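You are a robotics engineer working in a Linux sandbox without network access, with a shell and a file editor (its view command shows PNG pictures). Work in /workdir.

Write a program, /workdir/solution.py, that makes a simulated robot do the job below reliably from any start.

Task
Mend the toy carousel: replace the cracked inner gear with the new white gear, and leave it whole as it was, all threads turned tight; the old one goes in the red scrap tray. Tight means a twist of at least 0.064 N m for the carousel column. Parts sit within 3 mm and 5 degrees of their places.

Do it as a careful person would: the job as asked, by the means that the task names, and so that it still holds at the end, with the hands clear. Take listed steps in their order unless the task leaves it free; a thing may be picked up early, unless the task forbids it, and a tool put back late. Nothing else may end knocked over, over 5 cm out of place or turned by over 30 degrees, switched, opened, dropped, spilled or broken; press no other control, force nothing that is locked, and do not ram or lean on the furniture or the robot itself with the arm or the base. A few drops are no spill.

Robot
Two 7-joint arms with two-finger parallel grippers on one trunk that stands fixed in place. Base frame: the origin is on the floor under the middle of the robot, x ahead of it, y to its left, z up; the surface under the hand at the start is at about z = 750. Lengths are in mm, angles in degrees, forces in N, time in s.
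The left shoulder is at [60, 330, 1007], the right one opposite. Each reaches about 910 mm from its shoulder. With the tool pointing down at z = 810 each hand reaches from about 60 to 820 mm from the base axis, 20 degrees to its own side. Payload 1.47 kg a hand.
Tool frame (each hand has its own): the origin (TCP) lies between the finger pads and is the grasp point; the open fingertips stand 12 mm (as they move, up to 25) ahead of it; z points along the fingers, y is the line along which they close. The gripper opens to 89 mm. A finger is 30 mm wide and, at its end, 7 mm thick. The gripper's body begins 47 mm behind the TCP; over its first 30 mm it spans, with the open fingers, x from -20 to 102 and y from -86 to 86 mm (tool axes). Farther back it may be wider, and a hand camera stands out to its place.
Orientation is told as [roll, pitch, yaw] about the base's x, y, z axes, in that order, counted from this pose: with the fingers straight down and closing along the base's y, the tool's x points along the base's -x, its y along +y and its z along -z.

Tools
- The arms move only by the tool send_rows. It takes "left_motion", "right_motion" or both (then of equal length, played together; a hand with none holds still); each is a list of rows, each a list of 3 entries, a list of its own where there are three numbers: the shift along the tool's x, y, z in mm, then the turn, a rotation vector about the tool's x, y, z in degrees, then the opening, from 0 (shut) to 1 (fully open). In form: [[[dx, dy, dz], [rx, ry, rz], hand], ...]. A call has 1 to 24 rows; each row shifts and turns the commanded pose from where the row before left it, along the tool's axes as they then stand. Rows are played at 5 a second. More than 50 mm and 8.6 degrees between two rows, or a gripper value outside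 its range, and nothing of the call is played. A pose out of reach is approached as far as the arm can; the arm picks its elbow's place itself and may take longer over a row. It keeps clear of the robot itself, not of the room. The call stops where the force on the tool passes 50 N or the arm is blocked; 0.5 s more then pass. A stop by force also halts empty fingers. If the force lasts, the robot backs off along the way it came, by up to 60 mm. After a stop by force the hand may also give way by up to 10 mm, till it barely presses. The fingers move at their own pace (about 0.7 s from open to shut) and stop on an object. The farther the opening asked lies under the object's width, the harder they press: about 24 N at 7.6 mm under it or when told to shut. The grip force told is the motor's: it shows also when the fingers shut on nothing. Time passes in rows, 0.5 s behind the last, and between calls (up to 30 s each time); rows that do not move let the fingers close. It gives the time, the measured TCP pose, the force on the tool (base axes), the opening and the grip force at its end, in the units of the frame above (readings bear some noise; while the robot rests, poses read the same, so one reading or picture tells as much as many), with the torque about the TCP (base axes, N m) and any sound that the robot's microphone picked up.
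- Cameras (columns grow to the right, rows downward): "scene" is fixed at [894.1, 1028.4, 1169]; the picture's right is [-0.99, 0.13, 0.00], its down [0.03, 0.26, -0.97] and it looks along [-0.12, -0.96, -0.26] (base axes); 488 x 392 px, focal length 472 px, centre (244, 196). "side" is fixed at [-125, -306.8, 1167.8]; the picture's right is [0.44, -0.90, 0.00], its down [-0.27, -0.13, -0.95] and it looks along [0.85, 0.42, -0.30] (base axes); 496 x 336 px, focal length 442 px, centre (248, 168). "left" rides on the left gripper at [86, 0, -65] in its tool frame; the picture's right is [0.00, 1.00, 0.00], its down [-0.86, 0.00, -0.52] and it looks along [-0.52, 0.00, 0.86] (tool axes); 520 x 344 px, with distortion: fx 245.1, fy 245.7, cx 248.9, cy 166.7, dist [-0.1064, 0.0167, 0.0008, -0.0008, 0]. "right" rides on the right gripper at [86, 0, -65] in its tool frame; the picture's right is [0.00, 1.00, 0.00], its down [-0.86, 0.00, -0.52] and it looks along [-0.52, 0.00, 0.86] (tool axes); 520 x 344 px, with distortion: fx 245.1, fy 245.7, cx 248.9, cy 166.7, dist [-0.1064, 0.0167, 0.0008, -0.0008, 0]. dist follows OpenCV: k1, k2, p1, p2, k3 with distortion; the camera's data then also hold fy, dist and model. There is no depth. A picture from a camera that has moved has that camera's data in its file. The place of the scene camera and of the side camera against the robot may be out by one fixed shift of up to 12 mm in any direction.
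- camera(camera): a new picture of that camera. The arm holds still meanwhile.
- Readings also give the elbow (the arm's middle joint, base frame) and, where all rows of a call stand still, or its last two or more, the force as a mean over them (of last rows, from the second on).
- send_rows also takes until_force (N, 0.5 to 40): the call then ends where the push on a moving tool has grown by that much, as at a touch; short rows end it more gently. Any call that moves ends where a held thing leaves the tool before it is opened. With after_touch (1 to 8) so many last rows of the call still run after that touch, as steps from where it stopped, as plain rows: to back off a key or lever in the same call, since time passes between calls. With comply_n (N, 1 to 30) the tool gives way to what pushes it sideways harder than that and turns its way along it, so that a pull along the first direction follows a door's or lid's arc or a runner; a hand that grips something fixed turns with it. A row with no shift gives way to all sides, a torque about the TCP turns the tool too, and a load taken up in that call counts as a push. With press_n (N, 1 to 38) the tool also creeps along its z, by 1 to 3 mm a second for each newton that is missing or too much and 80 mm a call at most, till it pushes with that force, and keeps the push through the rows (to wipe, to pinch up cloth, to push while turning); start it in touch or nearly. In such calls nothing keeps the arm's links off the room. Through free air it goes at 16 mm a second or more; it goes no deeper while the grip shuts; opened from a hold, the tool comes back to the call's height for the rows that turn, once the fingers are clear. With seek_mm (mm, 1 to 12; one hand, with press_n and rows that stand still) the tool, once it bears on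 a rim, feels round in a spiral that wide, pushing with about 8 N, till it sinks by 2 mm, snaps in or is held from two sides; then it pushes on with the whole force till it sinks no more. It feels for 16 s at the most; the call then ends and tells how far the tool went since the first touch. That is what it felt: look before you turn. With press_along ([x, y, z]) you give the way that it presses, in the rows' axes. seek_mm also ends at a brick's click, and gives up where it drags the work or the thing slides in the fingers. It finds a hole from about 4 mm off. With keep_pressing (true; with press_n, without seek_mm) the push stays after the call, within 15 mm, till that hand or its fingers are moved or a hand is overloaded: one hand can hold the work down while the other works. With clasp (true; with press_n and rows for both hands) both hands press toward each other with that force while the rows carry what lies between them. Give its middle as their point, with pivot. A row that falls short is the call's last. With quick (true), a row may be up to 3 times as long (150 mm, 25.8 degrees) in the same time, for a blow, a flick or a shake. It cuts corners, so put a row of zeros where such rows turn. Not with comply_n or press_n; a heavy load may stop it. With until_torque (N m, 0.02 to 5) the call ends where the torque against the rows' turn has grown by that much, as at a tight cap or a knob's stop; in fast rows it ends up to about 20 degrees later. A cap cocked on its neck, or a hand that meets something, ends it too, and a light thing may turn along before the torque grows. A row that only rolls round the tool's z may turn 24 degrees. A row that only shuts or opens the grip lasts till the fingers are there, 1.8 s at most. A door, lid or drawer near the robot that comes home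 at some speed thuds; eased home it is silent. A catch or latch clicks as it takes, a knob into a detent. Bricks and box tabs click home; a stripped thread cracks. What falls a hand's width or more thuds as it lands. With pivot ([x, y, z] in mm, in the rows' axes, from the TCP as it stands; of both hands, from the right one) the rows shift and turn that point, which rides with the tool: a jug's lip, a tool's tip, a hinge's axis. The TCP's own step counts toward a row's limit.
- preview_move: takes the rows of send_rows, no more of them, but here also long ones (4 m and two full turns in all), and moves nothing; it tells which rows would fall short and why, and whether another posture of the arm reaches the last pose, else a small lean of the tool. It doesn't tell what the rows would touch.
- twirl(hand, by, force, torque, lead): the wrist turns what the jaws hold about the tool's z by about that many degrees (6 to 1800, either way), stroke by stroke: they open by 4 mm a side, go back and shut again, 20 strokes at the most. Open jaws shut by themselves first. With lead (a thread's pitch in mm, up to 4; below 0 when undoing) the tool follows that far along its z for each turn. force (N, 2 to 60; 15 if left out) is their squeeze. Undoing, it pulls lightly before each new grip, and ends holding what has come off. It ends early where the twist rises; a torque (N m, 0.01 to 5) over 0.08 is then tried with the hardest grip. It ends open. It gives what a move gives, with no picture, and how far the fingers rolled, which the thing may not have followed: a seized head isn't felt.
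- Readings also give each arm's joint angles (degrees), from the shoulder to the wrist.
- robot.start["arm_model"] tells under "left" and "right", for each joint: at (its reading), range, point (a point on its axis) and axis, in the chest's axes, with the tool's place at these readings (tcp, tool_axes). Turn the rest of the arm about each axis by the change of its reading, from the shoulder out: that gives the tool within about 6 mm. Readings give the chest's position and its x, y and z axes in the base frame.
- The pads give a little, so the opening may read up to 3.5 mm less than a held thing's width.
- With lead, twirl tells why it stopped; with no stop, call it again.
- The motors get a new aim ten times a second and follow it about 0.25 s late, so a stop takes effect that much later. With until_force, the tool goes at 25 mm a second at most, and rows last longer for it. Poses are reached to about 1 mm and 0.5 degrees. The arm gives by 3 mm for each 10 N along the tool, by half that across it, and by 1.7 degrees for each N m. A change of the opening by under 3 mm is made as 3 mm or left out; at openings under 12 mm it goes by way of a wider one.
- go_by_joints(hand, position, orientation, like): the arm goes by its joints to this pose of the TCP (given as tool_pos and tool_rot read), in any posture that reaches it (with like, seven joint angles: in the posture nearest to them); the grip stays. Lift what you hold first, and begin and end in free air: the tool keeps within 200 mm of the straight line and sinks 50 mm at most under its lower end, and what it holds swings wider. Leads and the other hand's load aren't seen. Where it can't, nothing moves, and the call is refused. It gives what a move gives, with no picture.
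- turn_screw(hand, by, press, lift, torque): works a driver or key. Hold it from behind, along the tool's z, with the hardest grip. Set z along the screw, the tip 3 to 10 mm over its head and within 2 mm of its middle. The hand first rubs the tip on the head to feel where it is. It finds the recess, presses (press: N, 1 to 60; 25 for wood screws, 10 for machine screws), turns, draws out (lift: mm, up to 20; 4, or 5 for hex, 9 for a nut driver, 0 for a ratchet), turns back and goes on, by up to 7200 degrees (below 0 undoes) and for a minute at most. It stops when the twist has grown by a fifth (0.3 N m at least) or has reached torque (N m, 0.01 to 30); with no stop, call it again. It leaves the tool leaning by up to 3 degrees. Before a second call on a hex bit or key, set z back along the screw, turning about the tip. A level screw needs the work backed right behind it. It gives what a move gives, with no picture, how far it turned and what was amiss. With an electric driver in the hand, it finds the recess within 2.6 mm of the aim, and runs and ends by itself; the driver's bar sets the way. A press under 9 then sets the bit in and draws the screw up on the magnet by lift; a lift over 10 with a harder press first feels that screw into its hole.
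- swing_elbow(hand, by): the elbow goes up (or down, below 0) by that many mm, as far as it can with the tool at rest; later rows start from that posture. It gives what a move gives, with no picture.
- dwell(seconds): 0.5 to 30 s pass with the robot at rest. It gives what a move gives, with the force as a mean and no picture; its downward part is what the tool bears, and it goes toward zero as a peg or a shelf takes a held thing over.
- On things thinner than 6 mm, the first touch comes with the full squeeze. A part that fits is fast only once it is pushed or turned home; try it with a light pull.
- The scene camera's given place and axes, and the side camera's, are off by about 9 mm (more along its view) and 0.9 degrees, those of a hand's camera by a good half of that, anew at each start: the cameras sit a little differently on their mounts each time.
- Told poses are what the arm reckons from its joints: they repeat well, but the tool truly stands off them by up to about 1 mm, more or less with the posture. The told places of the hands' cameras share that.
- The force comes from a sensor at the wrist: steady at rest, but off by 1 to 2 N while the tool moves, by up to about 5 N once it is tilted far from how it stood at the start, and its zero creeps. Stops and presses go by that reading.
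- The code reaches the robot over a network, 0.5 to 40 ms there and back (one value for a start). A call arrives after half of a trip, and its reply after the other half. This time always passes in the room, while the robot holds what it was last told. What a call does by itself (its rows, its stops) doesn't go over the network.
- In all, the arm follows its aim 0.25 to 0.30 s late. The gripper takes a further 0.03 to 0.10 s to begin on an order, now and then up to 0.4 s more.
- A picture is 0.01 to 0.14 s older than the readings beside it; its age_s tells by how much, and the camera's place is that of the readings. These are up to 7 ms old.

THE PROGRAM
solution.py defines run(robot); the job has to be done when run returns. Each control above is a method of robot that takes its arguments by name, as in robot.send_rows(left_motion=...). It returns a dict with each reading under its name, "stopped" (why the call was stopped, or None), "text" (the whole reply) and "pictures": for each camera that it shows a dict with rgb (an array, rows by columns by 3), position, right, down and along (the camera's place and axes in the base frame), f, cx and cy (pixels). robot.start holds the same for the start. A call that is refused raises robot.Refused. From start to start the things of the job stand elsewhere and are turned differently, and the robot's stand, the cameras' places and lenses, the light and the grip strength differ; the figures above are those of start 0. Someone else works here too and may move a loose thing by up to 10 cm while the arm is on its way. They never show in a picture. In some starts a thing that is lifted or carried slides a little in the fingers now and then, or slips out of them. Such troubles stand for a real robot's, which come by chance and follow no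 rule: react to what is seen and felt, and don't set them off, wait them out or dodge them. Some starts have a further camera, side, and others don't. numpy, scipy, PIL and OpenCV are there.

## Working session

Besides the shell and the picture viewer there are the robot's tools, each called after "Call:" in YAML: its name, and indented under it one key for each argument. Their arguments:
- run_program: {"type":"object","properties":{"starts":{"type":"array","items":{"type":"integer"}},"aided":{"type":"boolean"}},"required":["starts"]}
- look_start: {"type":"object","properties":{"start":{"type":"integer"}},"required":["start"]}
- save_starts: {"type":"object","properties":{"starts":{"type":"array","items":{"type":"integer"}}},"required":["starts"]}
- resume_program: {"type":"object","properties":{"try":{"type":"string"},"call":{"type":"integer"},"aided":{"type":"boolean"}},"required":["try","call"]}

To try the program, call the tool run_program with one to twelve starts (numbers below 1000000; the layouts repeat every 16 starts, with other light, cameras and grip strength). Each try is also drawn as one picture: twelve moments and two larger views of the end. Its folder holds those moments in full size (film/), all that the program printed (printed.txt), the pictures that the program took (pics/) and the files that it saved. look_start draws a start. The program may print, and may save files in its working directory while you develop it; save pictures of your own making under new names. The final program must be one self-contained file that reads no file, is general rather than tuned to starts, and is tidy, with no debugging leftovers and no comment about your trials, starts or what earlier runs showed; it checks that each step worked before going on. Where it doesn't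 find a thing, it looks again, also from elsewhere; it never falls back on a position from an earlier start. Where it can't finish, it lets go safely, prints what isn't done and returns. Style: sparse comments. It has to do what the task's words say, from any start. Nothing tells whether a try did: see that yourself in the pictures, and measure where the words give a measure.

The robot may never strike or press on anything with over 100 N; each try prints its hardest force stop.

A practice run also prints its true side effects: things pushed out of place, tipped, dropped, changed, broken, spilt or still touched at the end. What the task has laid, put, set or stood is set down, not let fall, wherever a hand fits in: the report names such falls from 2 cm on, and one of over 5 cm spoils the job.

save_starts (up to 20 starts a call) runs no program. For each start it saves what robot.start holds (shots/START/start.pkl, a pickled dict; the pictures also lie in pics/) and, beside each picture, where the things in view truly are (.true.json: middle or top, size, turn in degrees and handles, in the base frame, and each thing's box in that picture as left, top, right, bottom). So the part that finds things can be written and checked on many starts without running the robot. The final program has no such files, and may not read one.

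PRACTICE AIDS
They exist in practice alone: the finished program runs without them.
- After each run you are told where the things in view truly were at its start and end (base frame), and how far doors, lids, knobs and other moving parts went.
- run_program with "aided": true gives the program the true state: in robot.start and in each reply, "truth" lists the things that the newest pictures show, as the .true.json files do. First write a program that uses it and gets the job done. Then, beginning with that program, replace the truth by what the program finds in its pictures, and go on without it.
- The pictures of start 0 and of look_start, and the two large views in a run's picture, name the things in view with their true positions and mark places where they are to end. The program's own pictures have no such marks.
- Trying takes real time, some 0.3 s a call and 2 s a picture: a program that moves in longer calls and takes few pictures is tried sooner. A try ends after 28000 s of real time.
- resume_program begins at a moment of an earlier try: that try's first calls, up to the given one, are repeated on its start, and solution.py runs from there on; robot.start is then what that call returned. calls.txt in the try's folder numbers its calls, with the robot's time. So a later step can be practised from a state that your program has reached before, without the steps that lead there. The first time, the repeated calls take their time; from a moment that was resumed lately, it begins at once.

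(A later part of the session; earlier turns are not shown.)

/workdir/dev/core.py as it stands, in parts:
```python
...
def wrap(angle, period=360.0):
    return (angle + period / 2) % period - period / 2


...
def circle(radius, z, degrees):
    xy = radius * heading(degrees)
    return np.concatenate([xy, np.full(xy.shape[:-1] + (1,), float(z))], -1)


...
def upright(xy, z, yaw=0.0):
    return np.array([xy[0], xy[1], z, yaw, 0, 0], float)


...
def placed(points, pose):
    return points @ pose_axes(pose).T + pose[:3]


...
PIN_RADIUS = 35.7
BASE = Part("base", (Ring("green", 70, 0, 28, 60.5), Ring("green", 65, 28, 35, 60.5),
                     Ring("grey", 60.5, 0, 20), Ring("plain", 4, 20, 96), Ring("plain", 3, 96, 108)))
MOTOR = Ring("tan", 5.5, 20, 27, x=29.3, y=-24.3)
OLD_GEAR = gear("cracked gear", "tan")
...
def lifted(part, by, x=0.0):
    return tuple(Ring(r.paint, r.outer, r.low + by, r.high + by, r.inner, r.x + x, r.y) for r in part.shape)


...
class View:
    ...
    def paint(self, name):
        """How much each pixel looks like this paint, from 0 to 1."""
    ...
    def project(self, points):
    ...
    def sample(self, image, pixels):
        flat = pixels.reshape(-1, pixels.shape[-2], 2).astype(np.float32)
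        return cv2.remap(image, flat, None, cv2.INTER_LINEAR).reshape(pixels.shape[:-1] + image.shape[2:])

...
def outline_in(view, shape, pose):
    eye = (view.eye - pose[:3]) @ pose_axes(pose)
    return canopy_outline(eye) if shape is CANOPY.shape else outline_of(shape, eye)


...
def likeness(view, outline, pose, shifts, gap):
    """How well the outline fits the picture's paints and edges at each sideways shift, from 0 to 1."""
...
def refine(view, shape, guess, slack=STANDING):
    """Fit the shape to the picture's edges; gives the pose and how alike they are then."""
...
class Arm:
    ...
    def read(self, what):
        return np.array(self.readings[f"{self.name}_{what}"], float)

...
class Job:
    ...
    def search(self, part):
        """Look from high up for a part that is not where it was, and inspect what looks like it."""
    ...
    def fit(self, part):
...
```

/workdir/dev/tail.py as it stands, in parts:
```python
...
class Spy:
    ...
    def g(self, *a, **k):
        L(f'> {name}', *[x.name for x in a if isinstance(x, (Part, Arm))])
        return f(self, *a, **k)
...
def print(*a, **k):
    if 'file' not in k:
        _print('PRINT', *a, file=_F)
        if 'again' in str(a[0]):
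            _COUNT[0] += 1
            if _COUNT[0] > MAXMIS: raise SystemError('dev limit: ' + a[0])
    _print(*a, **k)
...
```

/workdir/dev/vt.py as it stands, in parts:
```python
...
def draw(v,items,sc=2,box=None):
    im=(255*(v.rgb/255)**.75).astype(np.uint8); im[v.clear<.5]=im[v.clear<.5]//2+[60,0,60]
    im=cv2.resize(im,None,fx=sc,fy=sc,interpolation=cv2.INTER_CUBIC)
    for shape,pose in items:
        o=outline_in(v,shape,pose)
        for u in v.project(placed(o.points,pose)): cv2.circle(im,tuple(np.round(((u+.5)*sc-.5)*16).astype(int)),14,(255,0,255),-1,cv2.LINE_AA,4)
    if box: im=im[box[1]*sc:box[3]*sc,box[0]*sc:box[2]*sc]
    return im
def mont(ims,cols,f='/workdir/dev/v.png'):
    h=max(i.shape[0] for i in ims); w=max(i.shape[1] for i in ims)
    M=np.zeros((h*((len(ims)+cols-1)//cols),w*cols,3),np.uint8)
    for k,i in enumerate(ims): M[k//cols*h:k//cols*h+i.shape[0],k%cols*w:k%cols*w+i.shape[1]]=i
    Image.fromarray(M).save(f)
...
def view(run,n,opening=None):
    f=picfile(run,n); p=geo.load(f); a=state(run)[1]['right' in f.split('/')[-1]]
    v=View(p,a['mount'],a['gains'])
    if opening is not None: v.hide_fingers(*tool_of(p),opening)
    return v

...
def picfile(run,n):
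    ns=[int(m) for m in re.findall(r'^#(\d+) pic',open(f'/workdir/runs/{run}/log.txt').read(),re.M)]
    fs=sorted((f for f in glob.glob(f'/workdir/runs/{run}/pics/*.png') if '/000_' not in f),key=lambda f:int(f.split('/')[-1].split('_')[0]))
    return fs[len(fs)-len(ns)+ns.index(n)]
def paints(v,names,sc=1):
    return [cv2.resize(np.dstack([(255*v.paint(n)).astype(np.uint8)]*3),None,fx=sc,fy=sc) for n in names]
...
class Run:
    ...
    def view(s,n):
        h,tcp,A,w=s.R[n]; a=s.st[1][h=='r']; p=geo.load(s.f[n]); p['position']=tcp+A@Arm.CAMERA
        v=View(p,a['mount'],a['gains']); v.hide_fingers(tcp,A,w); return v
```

Call:
run_program:
  starts: [83,84,85,86,87,88,89,90,91,92,93,94]
  aided: true

```text
start 83: the program ran to its end; ended at 619 s after 511 calls; force stops 0; side effects: none; picture: runs/038_start83/film.png
truly, at the start (base frame, mm): carousel base middle [665.0, 94.0, 804.0], turned -154.0 degrees; white gear middle [824.0, 240.0, 766.0], turned -150.0 degrees; carousel cover middle [665.0, 94.0, 799.0], turned -154.0 degrees; horse platform middle [665.0, 94.0, 855.0], turned -154.0 degrees; striped canopy middle [665.0, 94.0, 941.0], turned -154.0 degrees; carousel column middle [665.0, 94.0, 888.0], turned -154.0 degrees; scrap tray top [500.0, -36.0, 754.0], turned -141.0 degrees; red scrap tray middle [500.0, -36.0, 759.0], turned -141.0 degrees
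truly, at the end (base frame, mm): carousel base middle [667.0, 94.0, 804.0], turned -155.0 degrees; carousel cover middle [666.0, 94.0, 799.0], turned -155.0 degrees; horse platform middle [667.0, 95.0, 855.0], turned -155.0 degrees; striped canopy middle [667.0, 94.0, 941.0], turned -154.0 degrees; carousel column middle [667.0, 94.0, 889.0], turned 32.0 degrees; cracked inner gear middle [499.0, -35.0, 766.0], turned 139.0 degrees; scrap tray top [500.0, -36.0, 754.0], turned -141.0 degrees
truly, parts that move: drive stick turns from 0 (shut) to 25 (open) degrees: -0 at the start, -0 to -0 on the way, -0 at the end; rear wheels turns from 0 (shut) to 360 (open) degrees: 0 at the start, 0 to 0 on the way, 0 at the end; front wheels turns from 0 (shut) to 360 (open) degrees: 0 at the start, 0 to 0 on the way, 0 at the end

start 84: the program ran to its end; ended at 746 s after 568 calls; force stops 0; side effects: none; picture: runs/038_start84/film.png
truly, at the start (base frame, mm): carousel base middle [642.0, -142.0, 804.0], turned -139.0 degrees; white gear middle [819.0, 165.0, 766.0], turned -159.0 degrees; carousel cover middle [642.0, -142.0, 799.0], turned -139.0 degrees; horse platform middle [642.0, -142.0, 855.0], turned -139.0 degrees; striped canopy middle [642.0, -142.0, 941.0], turned -139.0 degrees; carousel column middle [642.0, -142.0, 888.0], turned -139.0 degrees; scrap tray top [485.0, -232.0, 754.0], turned -125.0 degrees; red scrap tray middle [485.0, -232.0, 759.0], turned -125.0 degrees
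truly, at the end (base frame, mm): carousel base middle [643.0, -142.0, 804.0], turned -139.0 degrees; white gear middle [615.0, -166.0, 782.0], turned -148.0 degrees; carousel cover middle [644.0, -143.0, 799.0], turned -140.0 degrees; horse platform middle [643.0, -142.0, 855.0], turned -140.0 degrees; striped canopy middle [643.0, -143.0, 941.0], turned -140.0 degrees; carousel column middle [643.0, -142.0, 889.0], turned 63.0 degrees; cracked inner gear middle [484.0, -232.0, 766.0], turned -168.0 degrees; scrap tray top [485.0, -232.0, 754.0], turned -125.0 degrees
truly, parts that move: rear wheels turns from 0 (shut) to 360 (open) degrees: 0 at the start, 0 to 0 on the way, 0 at the end; drive stick turns from 0 (shut) to 25 (open) degrees: -0 at the start, -0 to -0 on the way, -0 at the end; front wheels turns from 0 (shut) to 360 (open) degrees: 0 at the start, 0 to 0 on the way, 0 at the end; light button slides from 0 (shut) to 3 (open) mm: -0 at the start, -0 to -0 on the way, -0 at the end; pink box lid turns from 0 (shut) to 115 (open) degrees: -0 at the start, -0 to -0 on the way, -0 at the end; blue pencil case lid turns from 0 (shut) to 115 (open) degrees: -0 at the start, -0 to -0 on the way, -0 at the end
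the fingers did not close on the cracked gear; trying again

start 85: the program ran to its end; ended at 655 s after 563 calls; force stops 0; side effects: none; picture: runs/038_start85/film.png
truly, at the start (base frame, mm): carousel base middle [647.0, 126.0, 804.0], turned -132.0 degrees; white gear middle [759.0, 356.0, 766.0], turned -75.0 degrees; carousel cover middle [647.0, 126.0, 799.0], turned -132.0 degrees; horse platform middle [647.0, 126.0, 855.0], turned -132.0 degrees; striped canopy middle [647.0, 126.0, 941.0], turned -132.0 degrees; carousel column middle [647.0, 126.0, 888.0], turned -132.0 degrees; scrap tray top [697.0, -118.0, 754.0], turned -51.0 degrees; red scrap tray middle [697.0, -118.0, 759.0], turned -51.0 degrees
truly, at the end (base frame, mm): carousel base middle [650.0, 126.0, 804.0], turned -132.0 degrees; white gear middle [625.0, 100.0, 782.0], turned 67.0 degrees; carousel cover middle [650.0, 127.0, 799.0], turned -133.0 degrees; horse platform middle [650.0, 127.0, 855.0], turned -132.0 degrees; striped canopy middle [650.0, 126.0, 941.0], turned -132.0 degrees; carousel column middle [650.0, 126.0, 889.0], turned 8.0 degrees; cracked inner gear middle [693.0, -115.0, 766.0], turned 144.0 degrees; scrap tray top [697.0, -118.0, 754.0], turned -51.0 degrees
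truly, parts that move: drive stick turns from 0 (shut) to 25 (open) degrees: -0 at the start, -0 to -0 on the way, -0 at the end; rear wheels turns from 0 (shut) to 360 (open) degrees: 0 at the start, 0 to 0 on the way, 0 at the end; front wheels turns from 0 (shut) to 360 (open) degrees: 0 at the start, 0 to 0 on the way, 0 at the end
the white gear does not sit in its place; trying again
the white gear does not sit in its place; trying again

start 86: the program ran to its end; ended at 698 s after 545 calls; force stops 0; side effects: none; picture: runs/038_start86/film.png
truly, at the start (base frame, mm): carousel base middle [631.0, -63.0, 804.0], turned -93.0 degrees; white gear middle [821.0, 85.0, 766.0], turned -148.0 degrees; carousel cover middle [631.0, -63.0, 799.0], turned -93.0 degrees; horse platform middle [631.0, -63.0, 855.0], turned -93.0 degrees; striped canopy middle [631.0, -63.0, 941.0], turned -93.0 degrees; carousel column middle [631.0, -63.0, 888.0], turned -93.0 degrees; scrap tray top [568.0, -263.0, 754.0], turned -139.0 degrees; red scrap tray middle [568.0, -263.0, 759.0], turned -139.0 degrees
truly, at the end (base frame, mm): carousel base middle [632.0, -62.0, 804.0], turned -92.0 degrees; white gear middle [631.0, -98.0, 782.0], turned -58.0 degrees; blue drive wheel middle [632.0, -62.0, 797.0], turned -93.0 degrees; carousel cover middle [632.0, -62.0, 799.0], turned -93.0 degrees; horse platform middle [633.0, -62.0, 855.0], turned -93.0 degrees; striped canopy middle [633.0, -62.0, 941.0], turned -92.0 degrees; carousel column middle [632.0, -62.0, 889.0], turned 93.0 degrees; cracked inner gear middle [568.0, -262.0, 766.0], turned -173.0 degrees; scrap tray top [568.0, -263.0, 754.0], turned -139.0 degrees
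truly, parts that move: drive stick turns from 0 (shut) to 25 (open) degrees: -0 at the start, -0 to -0 on the way, -0 at the end; rear wheels turns from 0 (shut) to 360 (open) degrees: 0 at the start, 0 to 0 on the way, 0 at the end; front wheels turns from 0 (shut) to 360 (open) degrees: 0 at the start, 0 to 0 on the way, 0 at the end; pink box lid turns from 0 (shut) to 115 (open) degrees: -0 at the start, -0 to -0 on the way, -0 at the end

start 87: the program ran to its end; ended at 592 s after 482 calls; force stops 0; side effects: none; picture: runs/038_start87/film.png
truly, at the start (base frame, mm): carousel base middle [676.0, 140.0, 804.0], turned -107.0 degrees; white gear middle [773.0, 335.0, 766.0], turned -83.0 degrees; carousel cover middle [676.0, 140.0, 799.0], turned -107.0 degrees; horse platform middle [676.0, 140.0, 855.0], turned -107.0 degrees; striped canopy middle [676.0, 140.0, 941.0], turned -107.0 degrees; carousel column middle [676.0, 140.0, 888.0], turned -107.0 degrees; scrap tray top [683.0, -107.0, 754.0], turned -93.0 degrees
truly, at the end (base frame, mm): carousel base middle [677.0, 138.0, 804.0], turned -107.0 degrees; white gear middle [666.0, 104.0, 782.0], turned 80.0 degrees; carousel cover middle [677.0, 138.0, 799.0], turned -106.0 degrees; horse platform middle [677.0, 138.0, 855.0], turned -107.0 degrees; striped canopy middle [677.0, 138.0, 941.0], turned -107.0 degrees; carousel column middle [677.0, 138.0, 888.0], turned 72.0 degrees; cracked inner gear middle [680.0, -105.0, 766.0], turned -35.0 degrees; scrap tray top [683.0, -107.0, 754.0], turned -93.0 degrees
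truly, parts that move: drive stick turns from 0 (shut) to 25 (open) degrees: -0 at the start, -0 to -0 on the way, -0 at the end; rear wheels turns from 0 (shut) to 360 (open) degrees: 0 at the start, 0 to 0 on the way, 0 at the end

start 88: the program ran to its end; ended at 625 s after 502 calls; force stops 0; side effects: none; picture: runs/038_start88/film.png
truly, at the start (base frame, mm): carousel base middle [679.0, 58.0, 804.0], turned 164.0 degrees; white gear middle [921.0, 201.0, 766.0], turned -135.0 degrees; carousel cover middle [679.0, 58.0, 799.0], turned 164.0 degrees; horse platform middle [679.0, 58.0, 855.0], turned 164.0 degrees; striped canopy middle [679.0, 58.0, 941.0], turned 164.0 degrees; carousel column middle [679.0, 58.0, 888.0], turned 164.0 degrees; scrap tray top [541.0, -152.0, 754.0], turned -108.0 degrees; red scrap tray middle [541.0, -152.0, 759.0], turned -108.0 degrees
truly, at the end (base frame, mm): carousel base middle [679.0, 56.0, 804.0], turned 166.0 degrees; white gear middle [644.0, 65.0, 782.0], turned -138.0 degrees; carousel cover middle [679.0, 57.0, 799.0], turned 165.0 degrees; horse platform middle [679.0, 57.0, 855.0], turned 166.0 degrees; striped canopy middle [679.0, 57.0, 941.0], turned 164.0 degrees; carousel column middle [679.0, 56.0, 889.0], turned -10.0 degrees; cracked inner gear middle [539.0, -151.0, 766.0], turned 135.0 degrees; scrap tray top [541.0, -152.0, 754.0], turned -108.0 degrees
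truly, parts that move: drive stick turns from 0 (shut) to 25 (open) degrees: -0 at the start, -0 to -0 on the way, -0 at the end; rear wheels turns from 0 (shut) to 360 (open) degrees: 0 at the start, 0 to 0 on the way, 0 at the end; front wheels turns from 0 (shut) to 360 (open) degrees: 0 at the start, 0 to 0 on the way, 0 at the end

start 89: the program ran to its end; ended at 647 s after 511 calls; force stops 0; side effects: none; picture: runs/038_start89/film.png
truly, at the start (base frame, mm): carousel base middle [649.0, 51.0, 804.0], turned -128.0 degrees; white gear middle [797.0, 170.0, 766.0], turned -107.0 degrees; carousel cover middle [649.0, 51.0, 799.0], turned -128.0 degrees; horse platform middle [649.0, 51.0, 855.0], turned -128.0 degrees; striped canopy middle [649.0, 51.0, 941.0], turned -128.0 degrees; carousel column middle [649.0, 51.0, 888.0], turned -128.0 degrees; scrap tray top [426.0, -102.0, 754.0], turned -166.0 degrees; red scrap tray middle [426.0, -102.0, 759.0], turned -166.0 degrees
truly, at the end (base frame, mm): carousel base middle [647.0, 49.0, 804.0], turned -125.0 degrees; white gear middle [627.0, 19.0, 782.0], turned -39.0 degrees; carousel cover middle [648.0, 49.0, 799.0], turned -125.0 degrees; horse platform middle [647.0, 48.0, 855.0], turned -126.0 degrees; striped canopy middle [647.0, 48.0, 941.0], turned -128.0 degrees; carousel column middle [647.0, 49.0, 889.0], turned 61.0 degrees; cracked inner gear middle [425.0, -101.0, 766.0], turned 124.0 degrees; scrap tray top [426.0, -102.0, 754.0], turned -166.0 degrees
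truly, parts that move: drive stick turns from 0 (shut) to 25 (open) degrees: -0 at the start, -0 to -0 on the way, -0 at the end; rear wheels turns from 0 (shut) to 360 (open) degrees: 0 at the start, 0 to 0 on the way, 0 at the end; front wheels turns from 0 (shut) to 360 (open) degrees: 0 at the start, 0 to 0 on the way, 0 at the end

start 90: the program ran to its end; ended at 686 s after 529 calls; force stops 0; side effects: none; picture: runs/038_start90/film.png
truly, at the start (base frame, mm): carousel base middle [674.0, -15.0, 804.0], turned -121.0 degrees; white gear middle [862.0, 73.0, 766.0], turned -125.0 degrees; carousel cover middle [674.0, -15.0, 799.0], turned -121.0 degrees; horse platform middle [674.0, -15.0, 855.0], turned -121.0 degrees; striped canopy middle [674.0, -15.0, 941.0], turned -121.0 degrees; carousel column middle [674.0, -15.0, 888.0], turned -121.0 degrees; scrap tray top [595.0, -237.0, 754.0], turned -145.0 degrees
truly, at the end (base frame, mm): carousel base middle [673.0, -16.0, 804.0], turned -120.0 degrees; white gear middle [655.0, -47.0, 782.0], turned -91.0 degrees; carousel cover middle [673.0, -15.0, 799.0], turned -120.0 degrees; horse platform middle [674.0, -15.0, 855.0], turned -122.0 degrees; striped canopy middle [673.0, -16.0, 941.0], turned -120.0 degrees; cracked inner gear middle [594.0, -238.0, 766.0], turned -170.0 degrees; scrap tray top [595.0, -237.0, 754.0], turned -145.0 degrees
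truly, parts that move: drive stick turns from 0 (shut) to 25 (open) degrees: -0 at the start, -0 to -0 on the way, -0 at the end; rear wheels turns from 0 (shut) to 360 (open) degrees: 0 at the start, 0 to 0 on the way, 0 at the end; blue pencil case lid turns from 0 (shut) to 115 (open) degrees: -0 at the start, -0 to -0 on the way, -0 at the end; front wheels turns from 0 (shut) to 360 (open) degrees: 0 at the start, 0 to 0 on the way, 0 at the end; pink box lid turns from 0 (shut) to 115 (open) degrees: -0 at the start, -0 to -0 on the way, -0 at the end

start 91: the program ran to its end; ended at 623 s after 510 calls; force stops 0; side effects: none; picture: runs/038_start91/film.png
truly, at the start (base frame, mm): carousel base middle [574.0, 14.0, 804.0], turned 179.0 degrees; white gear middle [833.0, 118.0, 766.0], turned -132.0 degrees; carousel cover middle [574.0, 14.0, 799.0], turned 179.0 degrees; horse platform middle [574.0, 14.0, 855.0], turned 179.0 degrees; striped canopy middle [574.0, 14.0, 941.0], turned 179.0 degrees; carousel column middle [574.0, 14.0, 888.0], turned 179.0 degrees; scrap tray top [473.0, -240.0, 754.0], turned -131.0 degrees; red scrap tray middle [473.0, -240.0, 759.0], turned -131.0 degrees
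truly, at the end (base frame, mm): carousel base middle [578.0, 13.0, 804.0], turned -174.0 degrees; white gear middle [542.0, 9.0, 782.0], turned -108.0 degrees; carousel cover middle [579.0, 12.0, 799.0], turned -175.0 degrees; horse platform middle [578.0, 13.0, 855.0], turned -175.0 degrees; striped canopy middle [578.0, 12.0, 941.0], turned 180.0 degrees; carousel column middle [578.0, 13.0, 889.0], turned 7.0 degrees; cracked inner gear middle [472.0, -240.0, 766.0], turned 126.0 degrees; scrap tray top [473.0, -240.0, 754.0], turned -131.0 degrees
truly, parts that move: front wheels turns from 0 (shut) to 360 (open) degrees: 0 at the start, 0 to 0 on the way, 0 at the end; rear wheels turns from 0 (shut) to 360 (open) degrees: 0 at the start, 0 to 0 on the way, 0 at the end; drive stick turns from 0 (shut) to 25 (open) degrees: -0 at the start, -0 to -0 on the way, -0 at the end

start 92: the program ran to its end; ended at 618 s after 508 calls; force stops 0; side effects: none; picture: runs/038_start92/film.png
truly, at the start (base frame, mm): carousel base middle [302.0, 600.0, 804.0], turned -87.0 degrees; white gear middle [380.0, 822.0, 766.0], turned -70.0 degrees; carousel cover middle [302.0, 600.0, 799.0], turned -87.0 degrees; horse platform middle [302.0, 600.0, 855.0], turned -87.0 degrees; striped canopy middle [302.0, 600.0, 941.0], turned -87.0 degrees; carousel column middle [302.0, 600.0, 888.0], turned -87.0 degrees; scrap tray top [420.0, 342.0, 754.0], turned -110.0 degrees; red scrap tray middle [420.0, 342.0, 759.0], turned -110.0 degrees
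truly, at the end (base frame, mm): carousel base middle [303.0, 601.0, 804.0], turned -85.0 degrees; white gear middle [306.0, 565.0, 782.0], turned 13.0 degrees; carousel cover middle [303.0, 602.0, 799.0], turned -82.0 degrees; horse platform middle [303.0, 602.0, 855.0], turned -85.0 degrees; striped canopy middle [304.0, 601.0, 941.0], turned -86.0 degrees; carousel column middle [303.0, 601.0, 889.0], turned 106.0 degrees; cracked inner gear middle [419.0, 342.0, 766.0], turned 174.0 degrees; scrap tray top [420.0, 342.0, 754.0], turned -110.0 degrees; red scrap tray middle [420.0, 342.0, 759.0], turned -110.0 degrees
truly, parts that move: drive stick turns from 0 (shut) to 25 (open) degrees: -0 at the start, -0 to -0 on the way, -0 at the end; rear wheels turns from 0 (shut) to 360 (open) degrees: 0 at the start, 0 to 0 on the way, 0 at the end; front wheels turns from 0 (shut) to 360 (open) degrees: 0 at the start, 0 to 0 on the way, 0 at the end
the drive wheel is no longer between the fingers; trying again

start 93: the program ran to its end; ended at 609 s after 500 calls; force stops 0; side effects: none; picture: runs/038_start93/film.png
truly, at the start (base frame, mm): carousel base middle [417.0, 387.0, 804.0], turned -143.0 degrees; white gear middle [477.0, 621.0, 766.0], turned -115.0 degrees; carousel cover middle [417.0, 387.0, 799.0], turned -143.0 degrees; horse platform middle [417.0, 387.0, 855.0], turned -143.0 degrees; striped canopy middle [417.0, 387.0, 941.0], turned -143.0 degrees; carousel column middle [417.0, 387.0, 888.0], turned -143.0 degrees; scrap tray top [534.0, 119.0, 754.0], turned -92.0 degrees; blue spares dish middle [477.0, 621.0, 759.0], turned -115.0 degrees; artificial plant middle [683.0, 484.0, 781.0], turned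 -129.0 degrees; red scrap tray middle [534.0, 119.0, 759.0], turned -92.0 degrees
truly, at the end (base frame, mm): carousel base middle [417.0, 388.0, 804.0], turned -143.0 degrees; white gear middle [388.0, 366.0, 782.0], turned -72.0 degrees; carousel cover middle [417.0, 388.0, 799.0], turned -144.0 degrees; horse platform middle [417.0, 388.0, 855.0], turned -143.0 degrees; striped canopy middle [418.0, 387.0, 941.0], turned -143.0 degrees; carousel column middle [417.0, 388.0, 889.0], turned 68.0 degrees; cracked inner gear middle [533.0, 119.0, 766.0], turned 148.0 degrees; scrap tray top [534.0, 119.0, 754.0], turned -92.0 degrees; blue spares dish middle [477.0, 621.0, 759.0], turned -115.0 degrees
truly, parts that move: front wheels turns from 0 (shut) to 360 (open) degrees: 0 at the start, 0 to 0 on the way, 0 at the end; rear wheels turns from 0 (shut) to 360 (open) degrees: 0 at the start, 0 to 0 on the way, 0 at the end; drive stick turns from 0 (shut) to 25 (open) degrees: -0 at the start, -0 to -0 on the way, -0 at the end
the cover slipped out of the fingers; trying again

start 94: the program ran to its end; ended at 622 s after 509 calls; force stops 0; side effects: none; picture: runs/038_start94/film.png
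truly, at the start (base frame, mm): carousel base middle [628.0, 159.0, 804.0], turned -170.0 degrees; white gear middle [863.0, 266.0, 766.0], turned -157.0 degrees; carousel cover middle [628.0, 159.0, 799.0], turned -170.0 degrees; horse platform middle [628.0, 159.0, 855.0], turned -170.0 degrees; striped canopy middle [628.0, 159.0, 941.0], turned -170.0 degrees; carousel column middle [628.0, 159.0, 888.0], turned -170.0 degrees; scrap tray top [559.0, -46.0, 754.0], turned -107.0 degrees; red scrap tray middle [559.0, -46.0, 759.0], turned -107.0 degrees
truly, at the end (base frame, mm): carousel base middle [626.0, 157.0, 804.0], turned -169.0 degrees; white gear middle [591.0, 150.0, 782.0], turned -145.0 degrees; carousel cover middle [625.0, 157.0, 799.0], turned -173.0 degrees; horse platform middle [626.0, 157.0, 855.0], turned -169.0 degrees; striped canopy middle [626.0, 157.0, 941.0], turned -170.0 degrees; carousel column middle [626.0, 157.0, 889.0], turned -31.0 degrees; cracked inner gear middle [558.0, -45.0, 766.0], turned 135.0 degrees; scrap tray top [559.0, -46.0, 754.0], turned -107.0 degrees
truly, parts that move: front wheels turns from 0 (shut) to 360 (open) degrees: 0 at the start, 0 to 0 on the way, 0 at the end; rear wheels turns from 0 (shut) to 360 (open) degrees: 0 at the start, 0 to 0 on the way, 0 at the end
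```

```bash
cd /workdir; awk '/=== fit white/{f=1} /=== fit drive/{f=0} f' runs/038_start85/log.txt | cut -c1-175 | grep -v "spot\|l1  p\|pic " | tail -n +14 | head -90
```

```text
   INHAND white gear true-model(tool) [-0.4 0.2 -1.0] tilt 0 model lean 0.1
   drop -0.4 match 0.33
   see base True [648.5 126.7 748.4 228.1] moved 0.2 ERR [0.5 1.7] true [648.0, 125.0, 804.0] yaw -132.0 tilt 0
> slide_on white gear
#276 t327 l13 until_force=3 p[624.5 100.7 824.2] r[-0.1 0.0 -132.2] F[0.2 -0.2 0.6] T[0.030 0.040 0.000] w14.1 f21.7 STOP TOUCH as was asked; the commanded pose now lies on th
#277 t328 l10 until_force=3 p[624.7 100.6 824.2] r[-0.1 0.0 -132.2] F[0.3 0.0 0.7] T[0.000 0.060 0.000] w14.1 f22.0 STOP TOUCH as was asked; the commanded pose now lies on the
#278 t333 l2 press_n=6 seek_mm=4 p[623.6 98.8 802.1] r[0.7 0.5 -132.3] F[0.2 0.3 0.6] T[-0.020 0.040 0.000] w13.2 f21.8 STOP it sank and bears again, or is held from two sides
#279 t334 l3 until_force=3 p[624.1 98.4 801.9] r[0.1 0.6 -132.3] F[-0.4 0.0 0.9] T[0.030 0.070 -0.010] w13.2 f22.6 STOP TOUCH as was asked; the commanded pose now lies on the 
   height_over 5.3 score 0.35
PRINT the white gear does not sit in its place; trying again
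> back_off
> recover white gear
#288 t342 l10  p[624.4 99.5 889.8] r[-0.2 0.0 157.8] F[0.3 -0.2 0.1] T[0.010 0.060 0.000] w49.6 f0.0  
#289 t343 l2  p[622.5 99.2 852.4] r[-0.4 -0.4 158.0] F[-0.4 -1.3 -2.2] T[0.120 -0.020 -0.040] w49.6 f0.0  
   height_over 1.2 score 0.60
> fetch white gear
> grasp white gear
> hover white gear
#293 t348 l4  p[625.0 100.5 894.2] r[0.5 -0.1 -132.0] F[0.2 0.0 0.2] T[0.000 0.040 0.000] w34.4 f0.0  
#295 t350 l2  p[624.3 100.4 852.7] r[0.0 -0.2 -132.0] F[0.2 0.0 0.1] T[-0.010 0.050 -0.010] w34.4 f0.1  
   see base True [648.7 127.2 748.5 231.3] moved 0.5 ERR [0.7 1.2] true [648.0, 126.0, 804.0] yaw -132.0 tilt 0
   see white gear True [626.4 99.1 769.2 135.3] moved 1.9 ERR [2.4 1.1] true [624.0, 98.0, 782.0] yaw 69.0 tilt 0
#299 t354 l10 until_force=4 p[626.0 98.7 802.2] r[0.1 0.0 -128.7] F[0.2 0.0 0.3] T[-0.010 0.030 0.000] w34.4 f0.0  
   see base True [648.8 127.1 748.2 227.5] moved 0.2 ERR [0.8 1.1] true [648.0, 126.0, 804.0] yaw -132.0 tilt 0
   see white gear True [624.7 100.6 769.2 135.3] moved 2.2 ERR [0.7 2.6] true [624.0, 98.0, 782.0] yaw 69.0 tilt 0
#306 t360 l3  p[624.4 100.3 836.7] r[0.0 -0.2 -128.7] F[0.4 -0.2 -0.2] T[0.030 0.060 -0.010] w13.7 f21.6  
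> line_up white gear
#307 t360 l2  p[623.9 101.0 889.9] r[-0.1 -0.2 -128.7] F[0.2 -0.2 -0.4] T[0.020 0.040 0.000] w13.7 f20.9  
#309 t362 l2  p[624.7 99.9 848.0] r[0.0 -0.2 -132.4] F[0.5 -0.2 0.1] T[0.010 0.070 0.000] w13.7 f21.5  
   INHAND white gear true-model(tool) [-2.7 -0.5 -1.1] tilt 0 model lean 0.2
   drop -2.6 match 0.39
   see base True [648.5 127.1 748.5 227.5] moved 0.3 ERR [0.5 1.1] true [648.0, 126.0, 804.0] yaw -132.0 tilt 0
> slide_on white gear
#316 t369 l13 until_force=3 p[624.3 99.6 802.3] r[-0.2 0.1 -132.7] F[0.2 0.5 0.9] T[0.010 0.020 0.000] w13.7 f21.9 STOP TOUCH as was asked; the commanded pose now lies on the 
   height_over 5.9 score 0.38
PRINT the white gear does not sit in its place; trying again
> back_off
> recover white gear
#325 t378 l10  p[625.0 101.0 890.6] r[-0.1 0.1 158.0] F[0.2 -0.2 0.3] T[0.030 0.040 0.000] w49.6 f0.2  
#326 t379 l2  p[624.0 99.0 855.5] r[-0.1 0.1 157.9] F[-0.8 -2.2 0.6] T[0.030 0.030 -0.020] w49.1 f0.2  
   height_over 1.6 score 0.58
> fetch white gear
> grasp white gear
> hover white gear
#330 t384 l10  p[624.4 100.8 890.3] r[-0.1 -0.2 -132.5] F[0.4 -0.3 0.2] T[0.040 0.070 0.000] w34.4 f0.0  
#331 t385 l2  p[624.2 100.6 852.5] r[-0.1 -0.1 -132.6] F[0.4 -0.3 0.0] T[0.040 0.070 0.000] w34.4 f0.1  
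   see base True [648.3 127.4 748.5 230.4] moved 0.4 ERR [0.3 1.4] true [648.0, 126.0, 804.0] yaw -132.0 tilt 0
   see white gear True [625.6 99.7 769.2 131.3] moved 1.5 ERR [2.6 1.7] true [623.0, 98.0, 782.0] yaw 67.0 tilt 0
#335 t390 l10 until_force=4 p[625.5 99.4 801.8] r[0.0 0.1 -129.3] F[0.4 -0.2 0.3] T[0.030 0.060 0.000] w34.4 f0.0  
   see base True [648.5 127.0 747.9 226.5] moved 0.4 ERR [0.5 1.0] true [648.0, 126.0, 804.0] yaw -132.0 tilt 0
   see white gear True [623.9 100.9 769.2 131.3] moved 2.0 ERR [0.9 2.9] true [623.0, 98.0, 782.0] yaw 67.0 tilt 0
#340 t394 l3  p[623.7 101.1 836.2] r[0.1 0.1 -129.9] F[0.6 -0.2 0.1] T[0.030 0.090 0.000] w13.7 f22.1  
> line_up white gear
#341 t395 l2  p[623.8 101.2 888.9] r[0.0 0.1 -129.8] F[0.5 -0.2 -0.3] T[0.020 0.070 0.000] w13.7 f21.9  
#343 t396 l2  p[624.6 101.4 850.1] r[0.0 -0.1 -133.4] F[0.2 -0.3 0.1] T[0.040 0.040 0.000] w13.7 f21.8  
   INHAND white gear true-model(tool) [-2.4 0.6 -1.6] tilt 1 model lean 0.1
   drop -2.1 match 0.42
   see base True [647.9 127.6 748.5 226.5] moved 0.8 ERR [0.9 1.6] true [647.0, 126.0, 804.0] yaw -132.0 tilt 0
> slide_on white gear
#350 t404 l13 until_force=3 p[624.1 101.2 802.6] r[0.2 0.3 -133.3] F[0.8 -0.6 0.8] T[0.000 0.030 0.010] w13.7 f21.9 STOP TOUCH as was asked; the commanded pose now lies on the
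   height_over 2.0 score 0.32
   see base True [648.1 127.3 748.2 229.0] moved 0.3 ERR [1.1 1.3] true [647.0, 126.0, 804.0] yaw -132.0 tilt 0
   see white gear True [622.4 99.3 768.9 127.6] moved 2.3 ERR [-0.6 0.3] true [623.0, 99.0, 782.0] yaw 67.0 tilt 0
```

```bash
cd /workdir; awk '/=== scrap/{f=1} /did not close/{print; f=0} f' runs/038_start84/log.txt | cut -c1-175 | grep -v "spot\|pic " | tail -14
```

```text
> hover cracked gear
#262 t313 r1  p[642.0 -142.4 889.7] r[0.1 0.0 -162.4] F[0.2 0.3 -0.1] T[-0.050 0.030 0.010] w34.0 f0.1  
#263 t313 r1  p[678.2 -135.3 890.4] r[0.1 0.1 -169.4] F[0.5 0.9 0.6] T[-0.120 0.060 0.000] w34.0 f0.1  
#264 t314 r2  p[677.1 -136.3 853.2] r[0.2 0.1 -169.4] F[0.2 0.1 0.4] T[-0.020 0.030 0.000] w34.0 f0.1  
#265 t315 r1  p[677.5 -136.4 852.8] r[0.1 0.2 -169.3] F[-0.1 0.0 0.4] T[-0.010 -0.010 0.010] w34.0 f0.0  
   see base True [642.3 -143.0 748.7 10.5] moved 0.0 ERR [-0.7 -1.0] true [643.0, -142.0, 804.0] yaw -139.0 tilt 0
   see cracked gear True [677.4 -136.5 769.4 10.5] moved 0.0 ERR [62.4 29.5] true [615.0, -166.0, 782.0] yaw -139.0 tilt 0
#267 t316 r1  p[677.5 -136.3 852.9] r[0.1 0.2 -169.3] F[0.0 0.1 0.4] T[-0.020 0.010 0.010] w34.0 f0.1  
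#268 t319 r11 until_force=4 p[677.1 -136.7 802.0] r[0.1 -0.3 -169.4] F[0.2 0.1 0.0] T[-0.010 0.030 0.000] w34.0 f0.0  
#269 t320 r1  p[677.2 -136.6 802.3] r[0.1 -0.2 -169.4] F[0.3 0.1 0.1] T[-0.010 0.050 0.010] w34.0 f0.1  
   see base True [642.0 -143.3 748.5 10.5] moved 0.4 ERR [-1.0 -1.3] true [643.0, -142.0, 804.0] yaw -139.0 tilt 0
   see cracked gear True [677.1 -136.8 769.4 10.5] moved 0.4 ERR [62.1 29.2] true [615.0, -166.0, 782.0] yaw -139.0 tilt 0
#271 t321 r1  p[677.2 -136.6 802.3] r[0.1 -0.2 -169.4] F[0.3 0.0 0.1] T[-0.010 0.040 0.010] w1.9 f0.1  
PRINT the fingers did not close on the cracked gear; trying again
```

```bash
cd /workdir; awk '/=== scrap/{f=1} /=== fit white/{f=0} f' runs/038_start84/log.txt | grep "pic \|see \|^>\|PRINT" | cut -c1-140 | head -40; cd dev; cat > t44.py <<'E'
from vt import *
run='038_start84'; R=Run(run)
txt=open(f'/workdir/runs/{run}/log.txt').read()
seg=txt[txt.index('=== scrap'):txt.index('=== fit white')]
ns=[int(n) for n in re.findall(r'^#(\d+) pic',seg,re.M)][:6]
ims=[]
for n in ns:
    v=R.view(n); b=R.T[n][0].get('base')
    if not b: continue
    pose=upright(b['centre'],749,0); shape=(MOTOR,)+lifted(OLD_GEAR,20,PIN_RADIUS)
    sc=[likeness(v,outline_in(v,shape,upright(pose,749,y)),upright(pose,749,y),np.zeros((1,2)),2.0)[0] for y in np.arange(0,360,2.5)]
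    print(n,'best',2.5*np.argmax(sc),round(max(sc),2),'true',b['yaw']%360)
    ims.append(draw(v,[],1)); 
    if len(ims)<3: ims.append(paints(v,['tan'])[0])
mont(ims[:6],3)
E
python t44.py
```

```text
> scrap cracked gear
> visit base
> inspect base
#261 pic right
   see base True [642.3 -143.0 748.2 10.5] moved 0.4 ERR [-0.7 -1.0] true [643.0, -142.0, 804.0] yaw -139.0 tilt 0
> grasp cracked gear
> hover cracked gear
#266 pic right
   see base True [642.3 -143.0 748.7 10.5] moved 0.0 ERR [-0.7 -1.0] true [643.0, -142.0, 804.0] yaw -139.0 tilt 0
   see cracked gear True [677.4 -136.5 769.4 10.5] moved 0.0 ERR [62.4 29.5] true [615.0, -166.0, 782.0] yaw -139.0 tilt 0
#270 pic right
   see base True [642.0 -143.3 748.5 10.5] moved 0.4 ERR [-1.0 -1.3] true [643.0, -142.0, 804.0] yaw -139.0 tilt 0
   see cracked gear True [677.1 -136.8 769.4 10.5] moved 0.4 ERR [62.1 29.2] true [615.0, -166.0, 782.0] yaw -139.0 tilt 0
PRINT the fingers did not close on the cracked gear; trying again
> back_off
> scrap cracked gear
> visit base
> inspect base
#279 pic right
   see base True [642.2 -143.3 747.9 221.6] moved 0.2 ERR [-0.8 -1.3] true [643.0, -142.0, 804.0] yaw -139.0 tilt 0
> grasp cracked gear
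> hover cracked gear
#284 pic right
   see base True [642.7 -142.9 748.6 221.2] moved 0.6 ERR [-0.3 -0.9] true [643.0, -142.0, 804.0] yaw -139.0 tilt 0
   see cracked gear True [614.8 -167.1 769.2 10.5] moved 0.7 ERR [-0.2 -1.1] true [615.0, -166.0, 782.0] yaw -139.0 tilt 0
#288 pic right
   see base True [642.7 -143.2 748.8 221.2] moved 0.3 ERR [-0.3 -1.2] true [643.0, -142.0, 804.0] yaw -139.0 tilt 0
   see cracked gear True [615.8 -166.7 769.2 10.5] moved 1.1 ERR [0.8 -0.7] true [615.0, -166.0, 782.0] yaw -139.0 tilt 0
#295 pic right
   see base True [642.7 -143.3 748.4 221.2] moved 0.1 ERR [-0.3 -1.3] true [643.0, -142.0, 804.0] yaw -139.0 tilt 0
> visit_tray
#300 pic right
#308 pic right
   see cracked gear True [483.7 -232.8 753.1 -17.6] moved 1.1 ERR [-0.3 -0.8] true [484.0, -232.0, 766.0] yaw -168.0 tilt 0
261 best 222.5 0.18 true 221.0
266 best 220.0 0.19 true 221.0
270 best 220.0 0.2 true 221.0
279 best 222.5 0.19 true 221.0
284 best 222.5 0.38 true 221.0
288 best 227.5 0.23 true 221.0
```

View /workdir/dev/v.png

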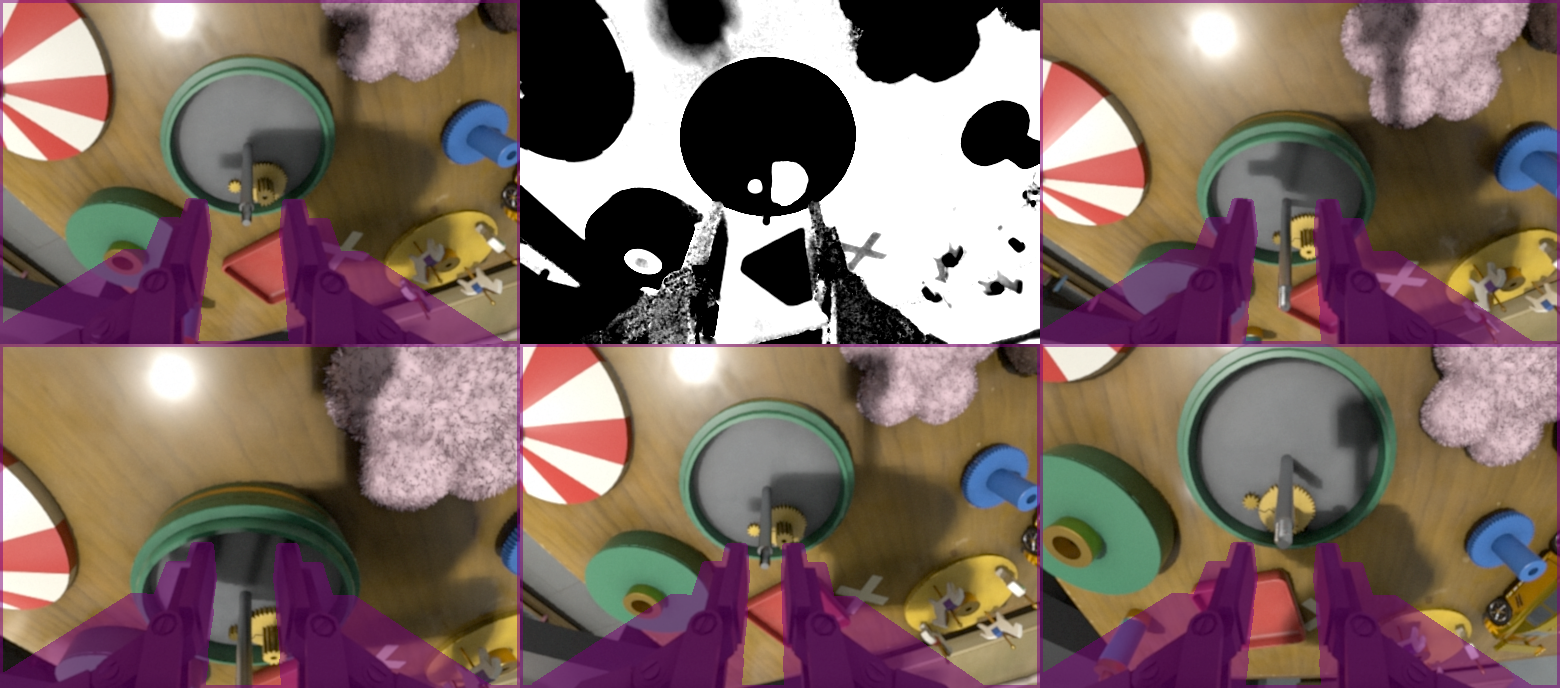

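```bash
cd /workdir/dev; cat > t45.py <<'E'
from vt import *
from multiprocessing import Pool
def one(run):
    out=[]
    try: R=Run(run)
    except Exception: return out
    txt=open(f'/workdir/runs/{run}/log.txt').read()
    if '=== fit drive' not in txt or '=== scrap' not in txt: return out
    seg=txt[txt.index('=== scrap'):txt.index('=== fit drive')]
    first=True
    for m in re.finditer(r'^#(\d+) pic.*\n((?:  .*\n)*)',seg,re.M):
        n=int(m[1]); s=re.search(r'spot green r\d+ \[(.*?)\] score',m[2])
        if not s or 'see base True' not in m[2] or R.T[n][1] or 'base' not in R.T[n][0]: continue
        old=m.start()<seg.index('=== fit white')
        v=R.view(n); pose=np.array(s[1].split(),float); b=R.T[n][0]['base']
        shape=(MOTOR,)+(lifted(OLD_GEAR,20,PIN_RADIUS) if old else ())
        ys=np.arange(0,360,2.5)
        sc=np.array([likeness(v,outline_in(v,shape,upright(pose,pose[2],y)),upright(pose,pose[2],y),np.zeros((1,2)),2.0)[0] for y in ys])
        y=ys[sc.argmax()]; fit=refine(v,BASE.shape+shape,upright(pose,pose[2],y))[0]
        out.append((run,n,old,first,sc.max(),sc[abs(wrap(ys-y))>30].max(),wrap(y-b['yaw']),wrap(fit[3]-b['yaw']))); first=False
    return out
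runs=[d.split('/')[-1] for d in sorted(glob.glob('/workdir/runs/03[058]_*')+glob.glob('/workdir/runs/02[89]_*'))]
with Pool(4) as p: res=sum(p.map(one,runs),[])
pickle.dump(res,open('t45.pk','wb'))
for old in (True,False):
    A=np.array([r[4:] for r in res if r[2]==old]); print('old' if old else 'motor only',len(A))
    for lo,hi in ((-1,.1),(.1,.15),(.15,.2),(.2,.25),(.25,.3),(.3,.4),(.4,1)):
        k=(A[:,0]>=lo)&(A[:,0]<hi)
        if k.any(): print(f'  {lo}-{hi} n{k.sum()} rival max {A[k,1].max():.2f} |err| max {abs(A[k,2]).max():.0f} refined max {abs(A[k,3]).max():.1f} med {np.median(abs(A[k,3])):.1f}')
print('first',sorted(round(r[4],2) for r in res if r[3])[:12])
E
nproc; python t45.py
```

```text
2
old 112
  0.15-0.2 n3 rival max 0.17 |err| max 46 refined max 44.7 med 1.2
  0.2-0.25 n18 rival max 0.22 |err| max 50 refined max 48.5 med 38.5
  0.25-0.3 n11 rival max 0.21 |err| max 3 refined max 0.9 med 0.4
  0.3-0.4 n21 rival max 0.26 |err| max 9 refined max 5.3 med 0.4
  0.4-1 n59 rival max 0.22 |err| max 3 refined max 1.5 med 0.4
motor only 39
  -1-0.1 n1 rival max 0.05 |err| max 38 refined max 42.1 med 42.1
  0.25-0.3 n1 rival max 0.00 |err| max 0 refined max 1.7 med 1.7
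  0.3-0.4 n2 rival max 0.00 |err| max 0 refined max 0.9 med 0.5
  0.4-1 n35 rival max 0.09 |err| max 2 refined max 3.4 med 1.0
first [np.float32(0.24), np.float32(0.26), np.float32(0.28), np.float32(0.31), np.float32(0.32), np.float32(0.34), np.float32(0.35), np.float32(0.38), np.float32(0.38), np.float32(0.38), np.float32(0.39), np.float32(0.42)]
```

```bash
cd /workdir/dev; python - <<'E'
s=open('t45.py').read()
s=s.replace("        y=ys[sc.argmax()];","""        top=np.vstack([circle(0.6*g.outer,g.high,np.arange(0,360,30.0))+(g.x,g.y,0) for g in shape if g.paint=='tan'])
        ar=np.array([v.sample(v.paint('tan')*v.clear,v.project(placed(top,upright(pose,pose[2],y)))).mean() for y in ys])
        sc=(sc+ar)/2
        y=ys[sc.argmax()];""").replace("(.3,.4),(.4,1)","(.3,.35),(.35,.4),(.4,.45),(.45,.5),(.5,1)").replace("round(r[4],2)","round(float(r[4]),2)")
open('t46.py','w').write(s)
E
python t46.py
```

```text
old 112
  0.25-0.3 n4 rival max 0.23 |err| max 20 refined max 21.8 med 13.7
  0.3-0.35 n16 rival max 0.24 |err| max 21 refined max 21.6 med 0.7
  0.35-0.4 n10 rival max 0.34 |err| max 21 refined max 21.0 med 0.5
  0.4-0.45 n2 rival max 0.25 |err| max 2 refined max 0.9 med 0.5
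  0.45-0.5 n9 rival max 0.25 |err| max 2 refined max 0.8 med 0.2
  0.5-1 n71 rival max 0.44 |err| max 4 refined max 1.6 med 0.4
motor only 39
  0.1-0.15 n1 rival max 0.13 |err| max 7 refined max 10.3 med 10.3
  0.3-0.35 n1 rival max 0.00 |err| max 3 refined max 1.4 med 1.4
  0.4-0.45 n2 rival max 0.00 |err| max 0 refined max 1.7 med 1.3
  0.45-0.5 n2 rival max 0.00 |err| max 0 refined max 0.5 med 0.3
  0.5-1 n33 rival max 0.12 |err| max 2 refined max 3.4 med 1.0
first [0.6, 0.6, 0.6, 0.61, 0.62, 0.62, 0.63, 0.63, 0.63, 0.63, 0.64, 0.65]
```

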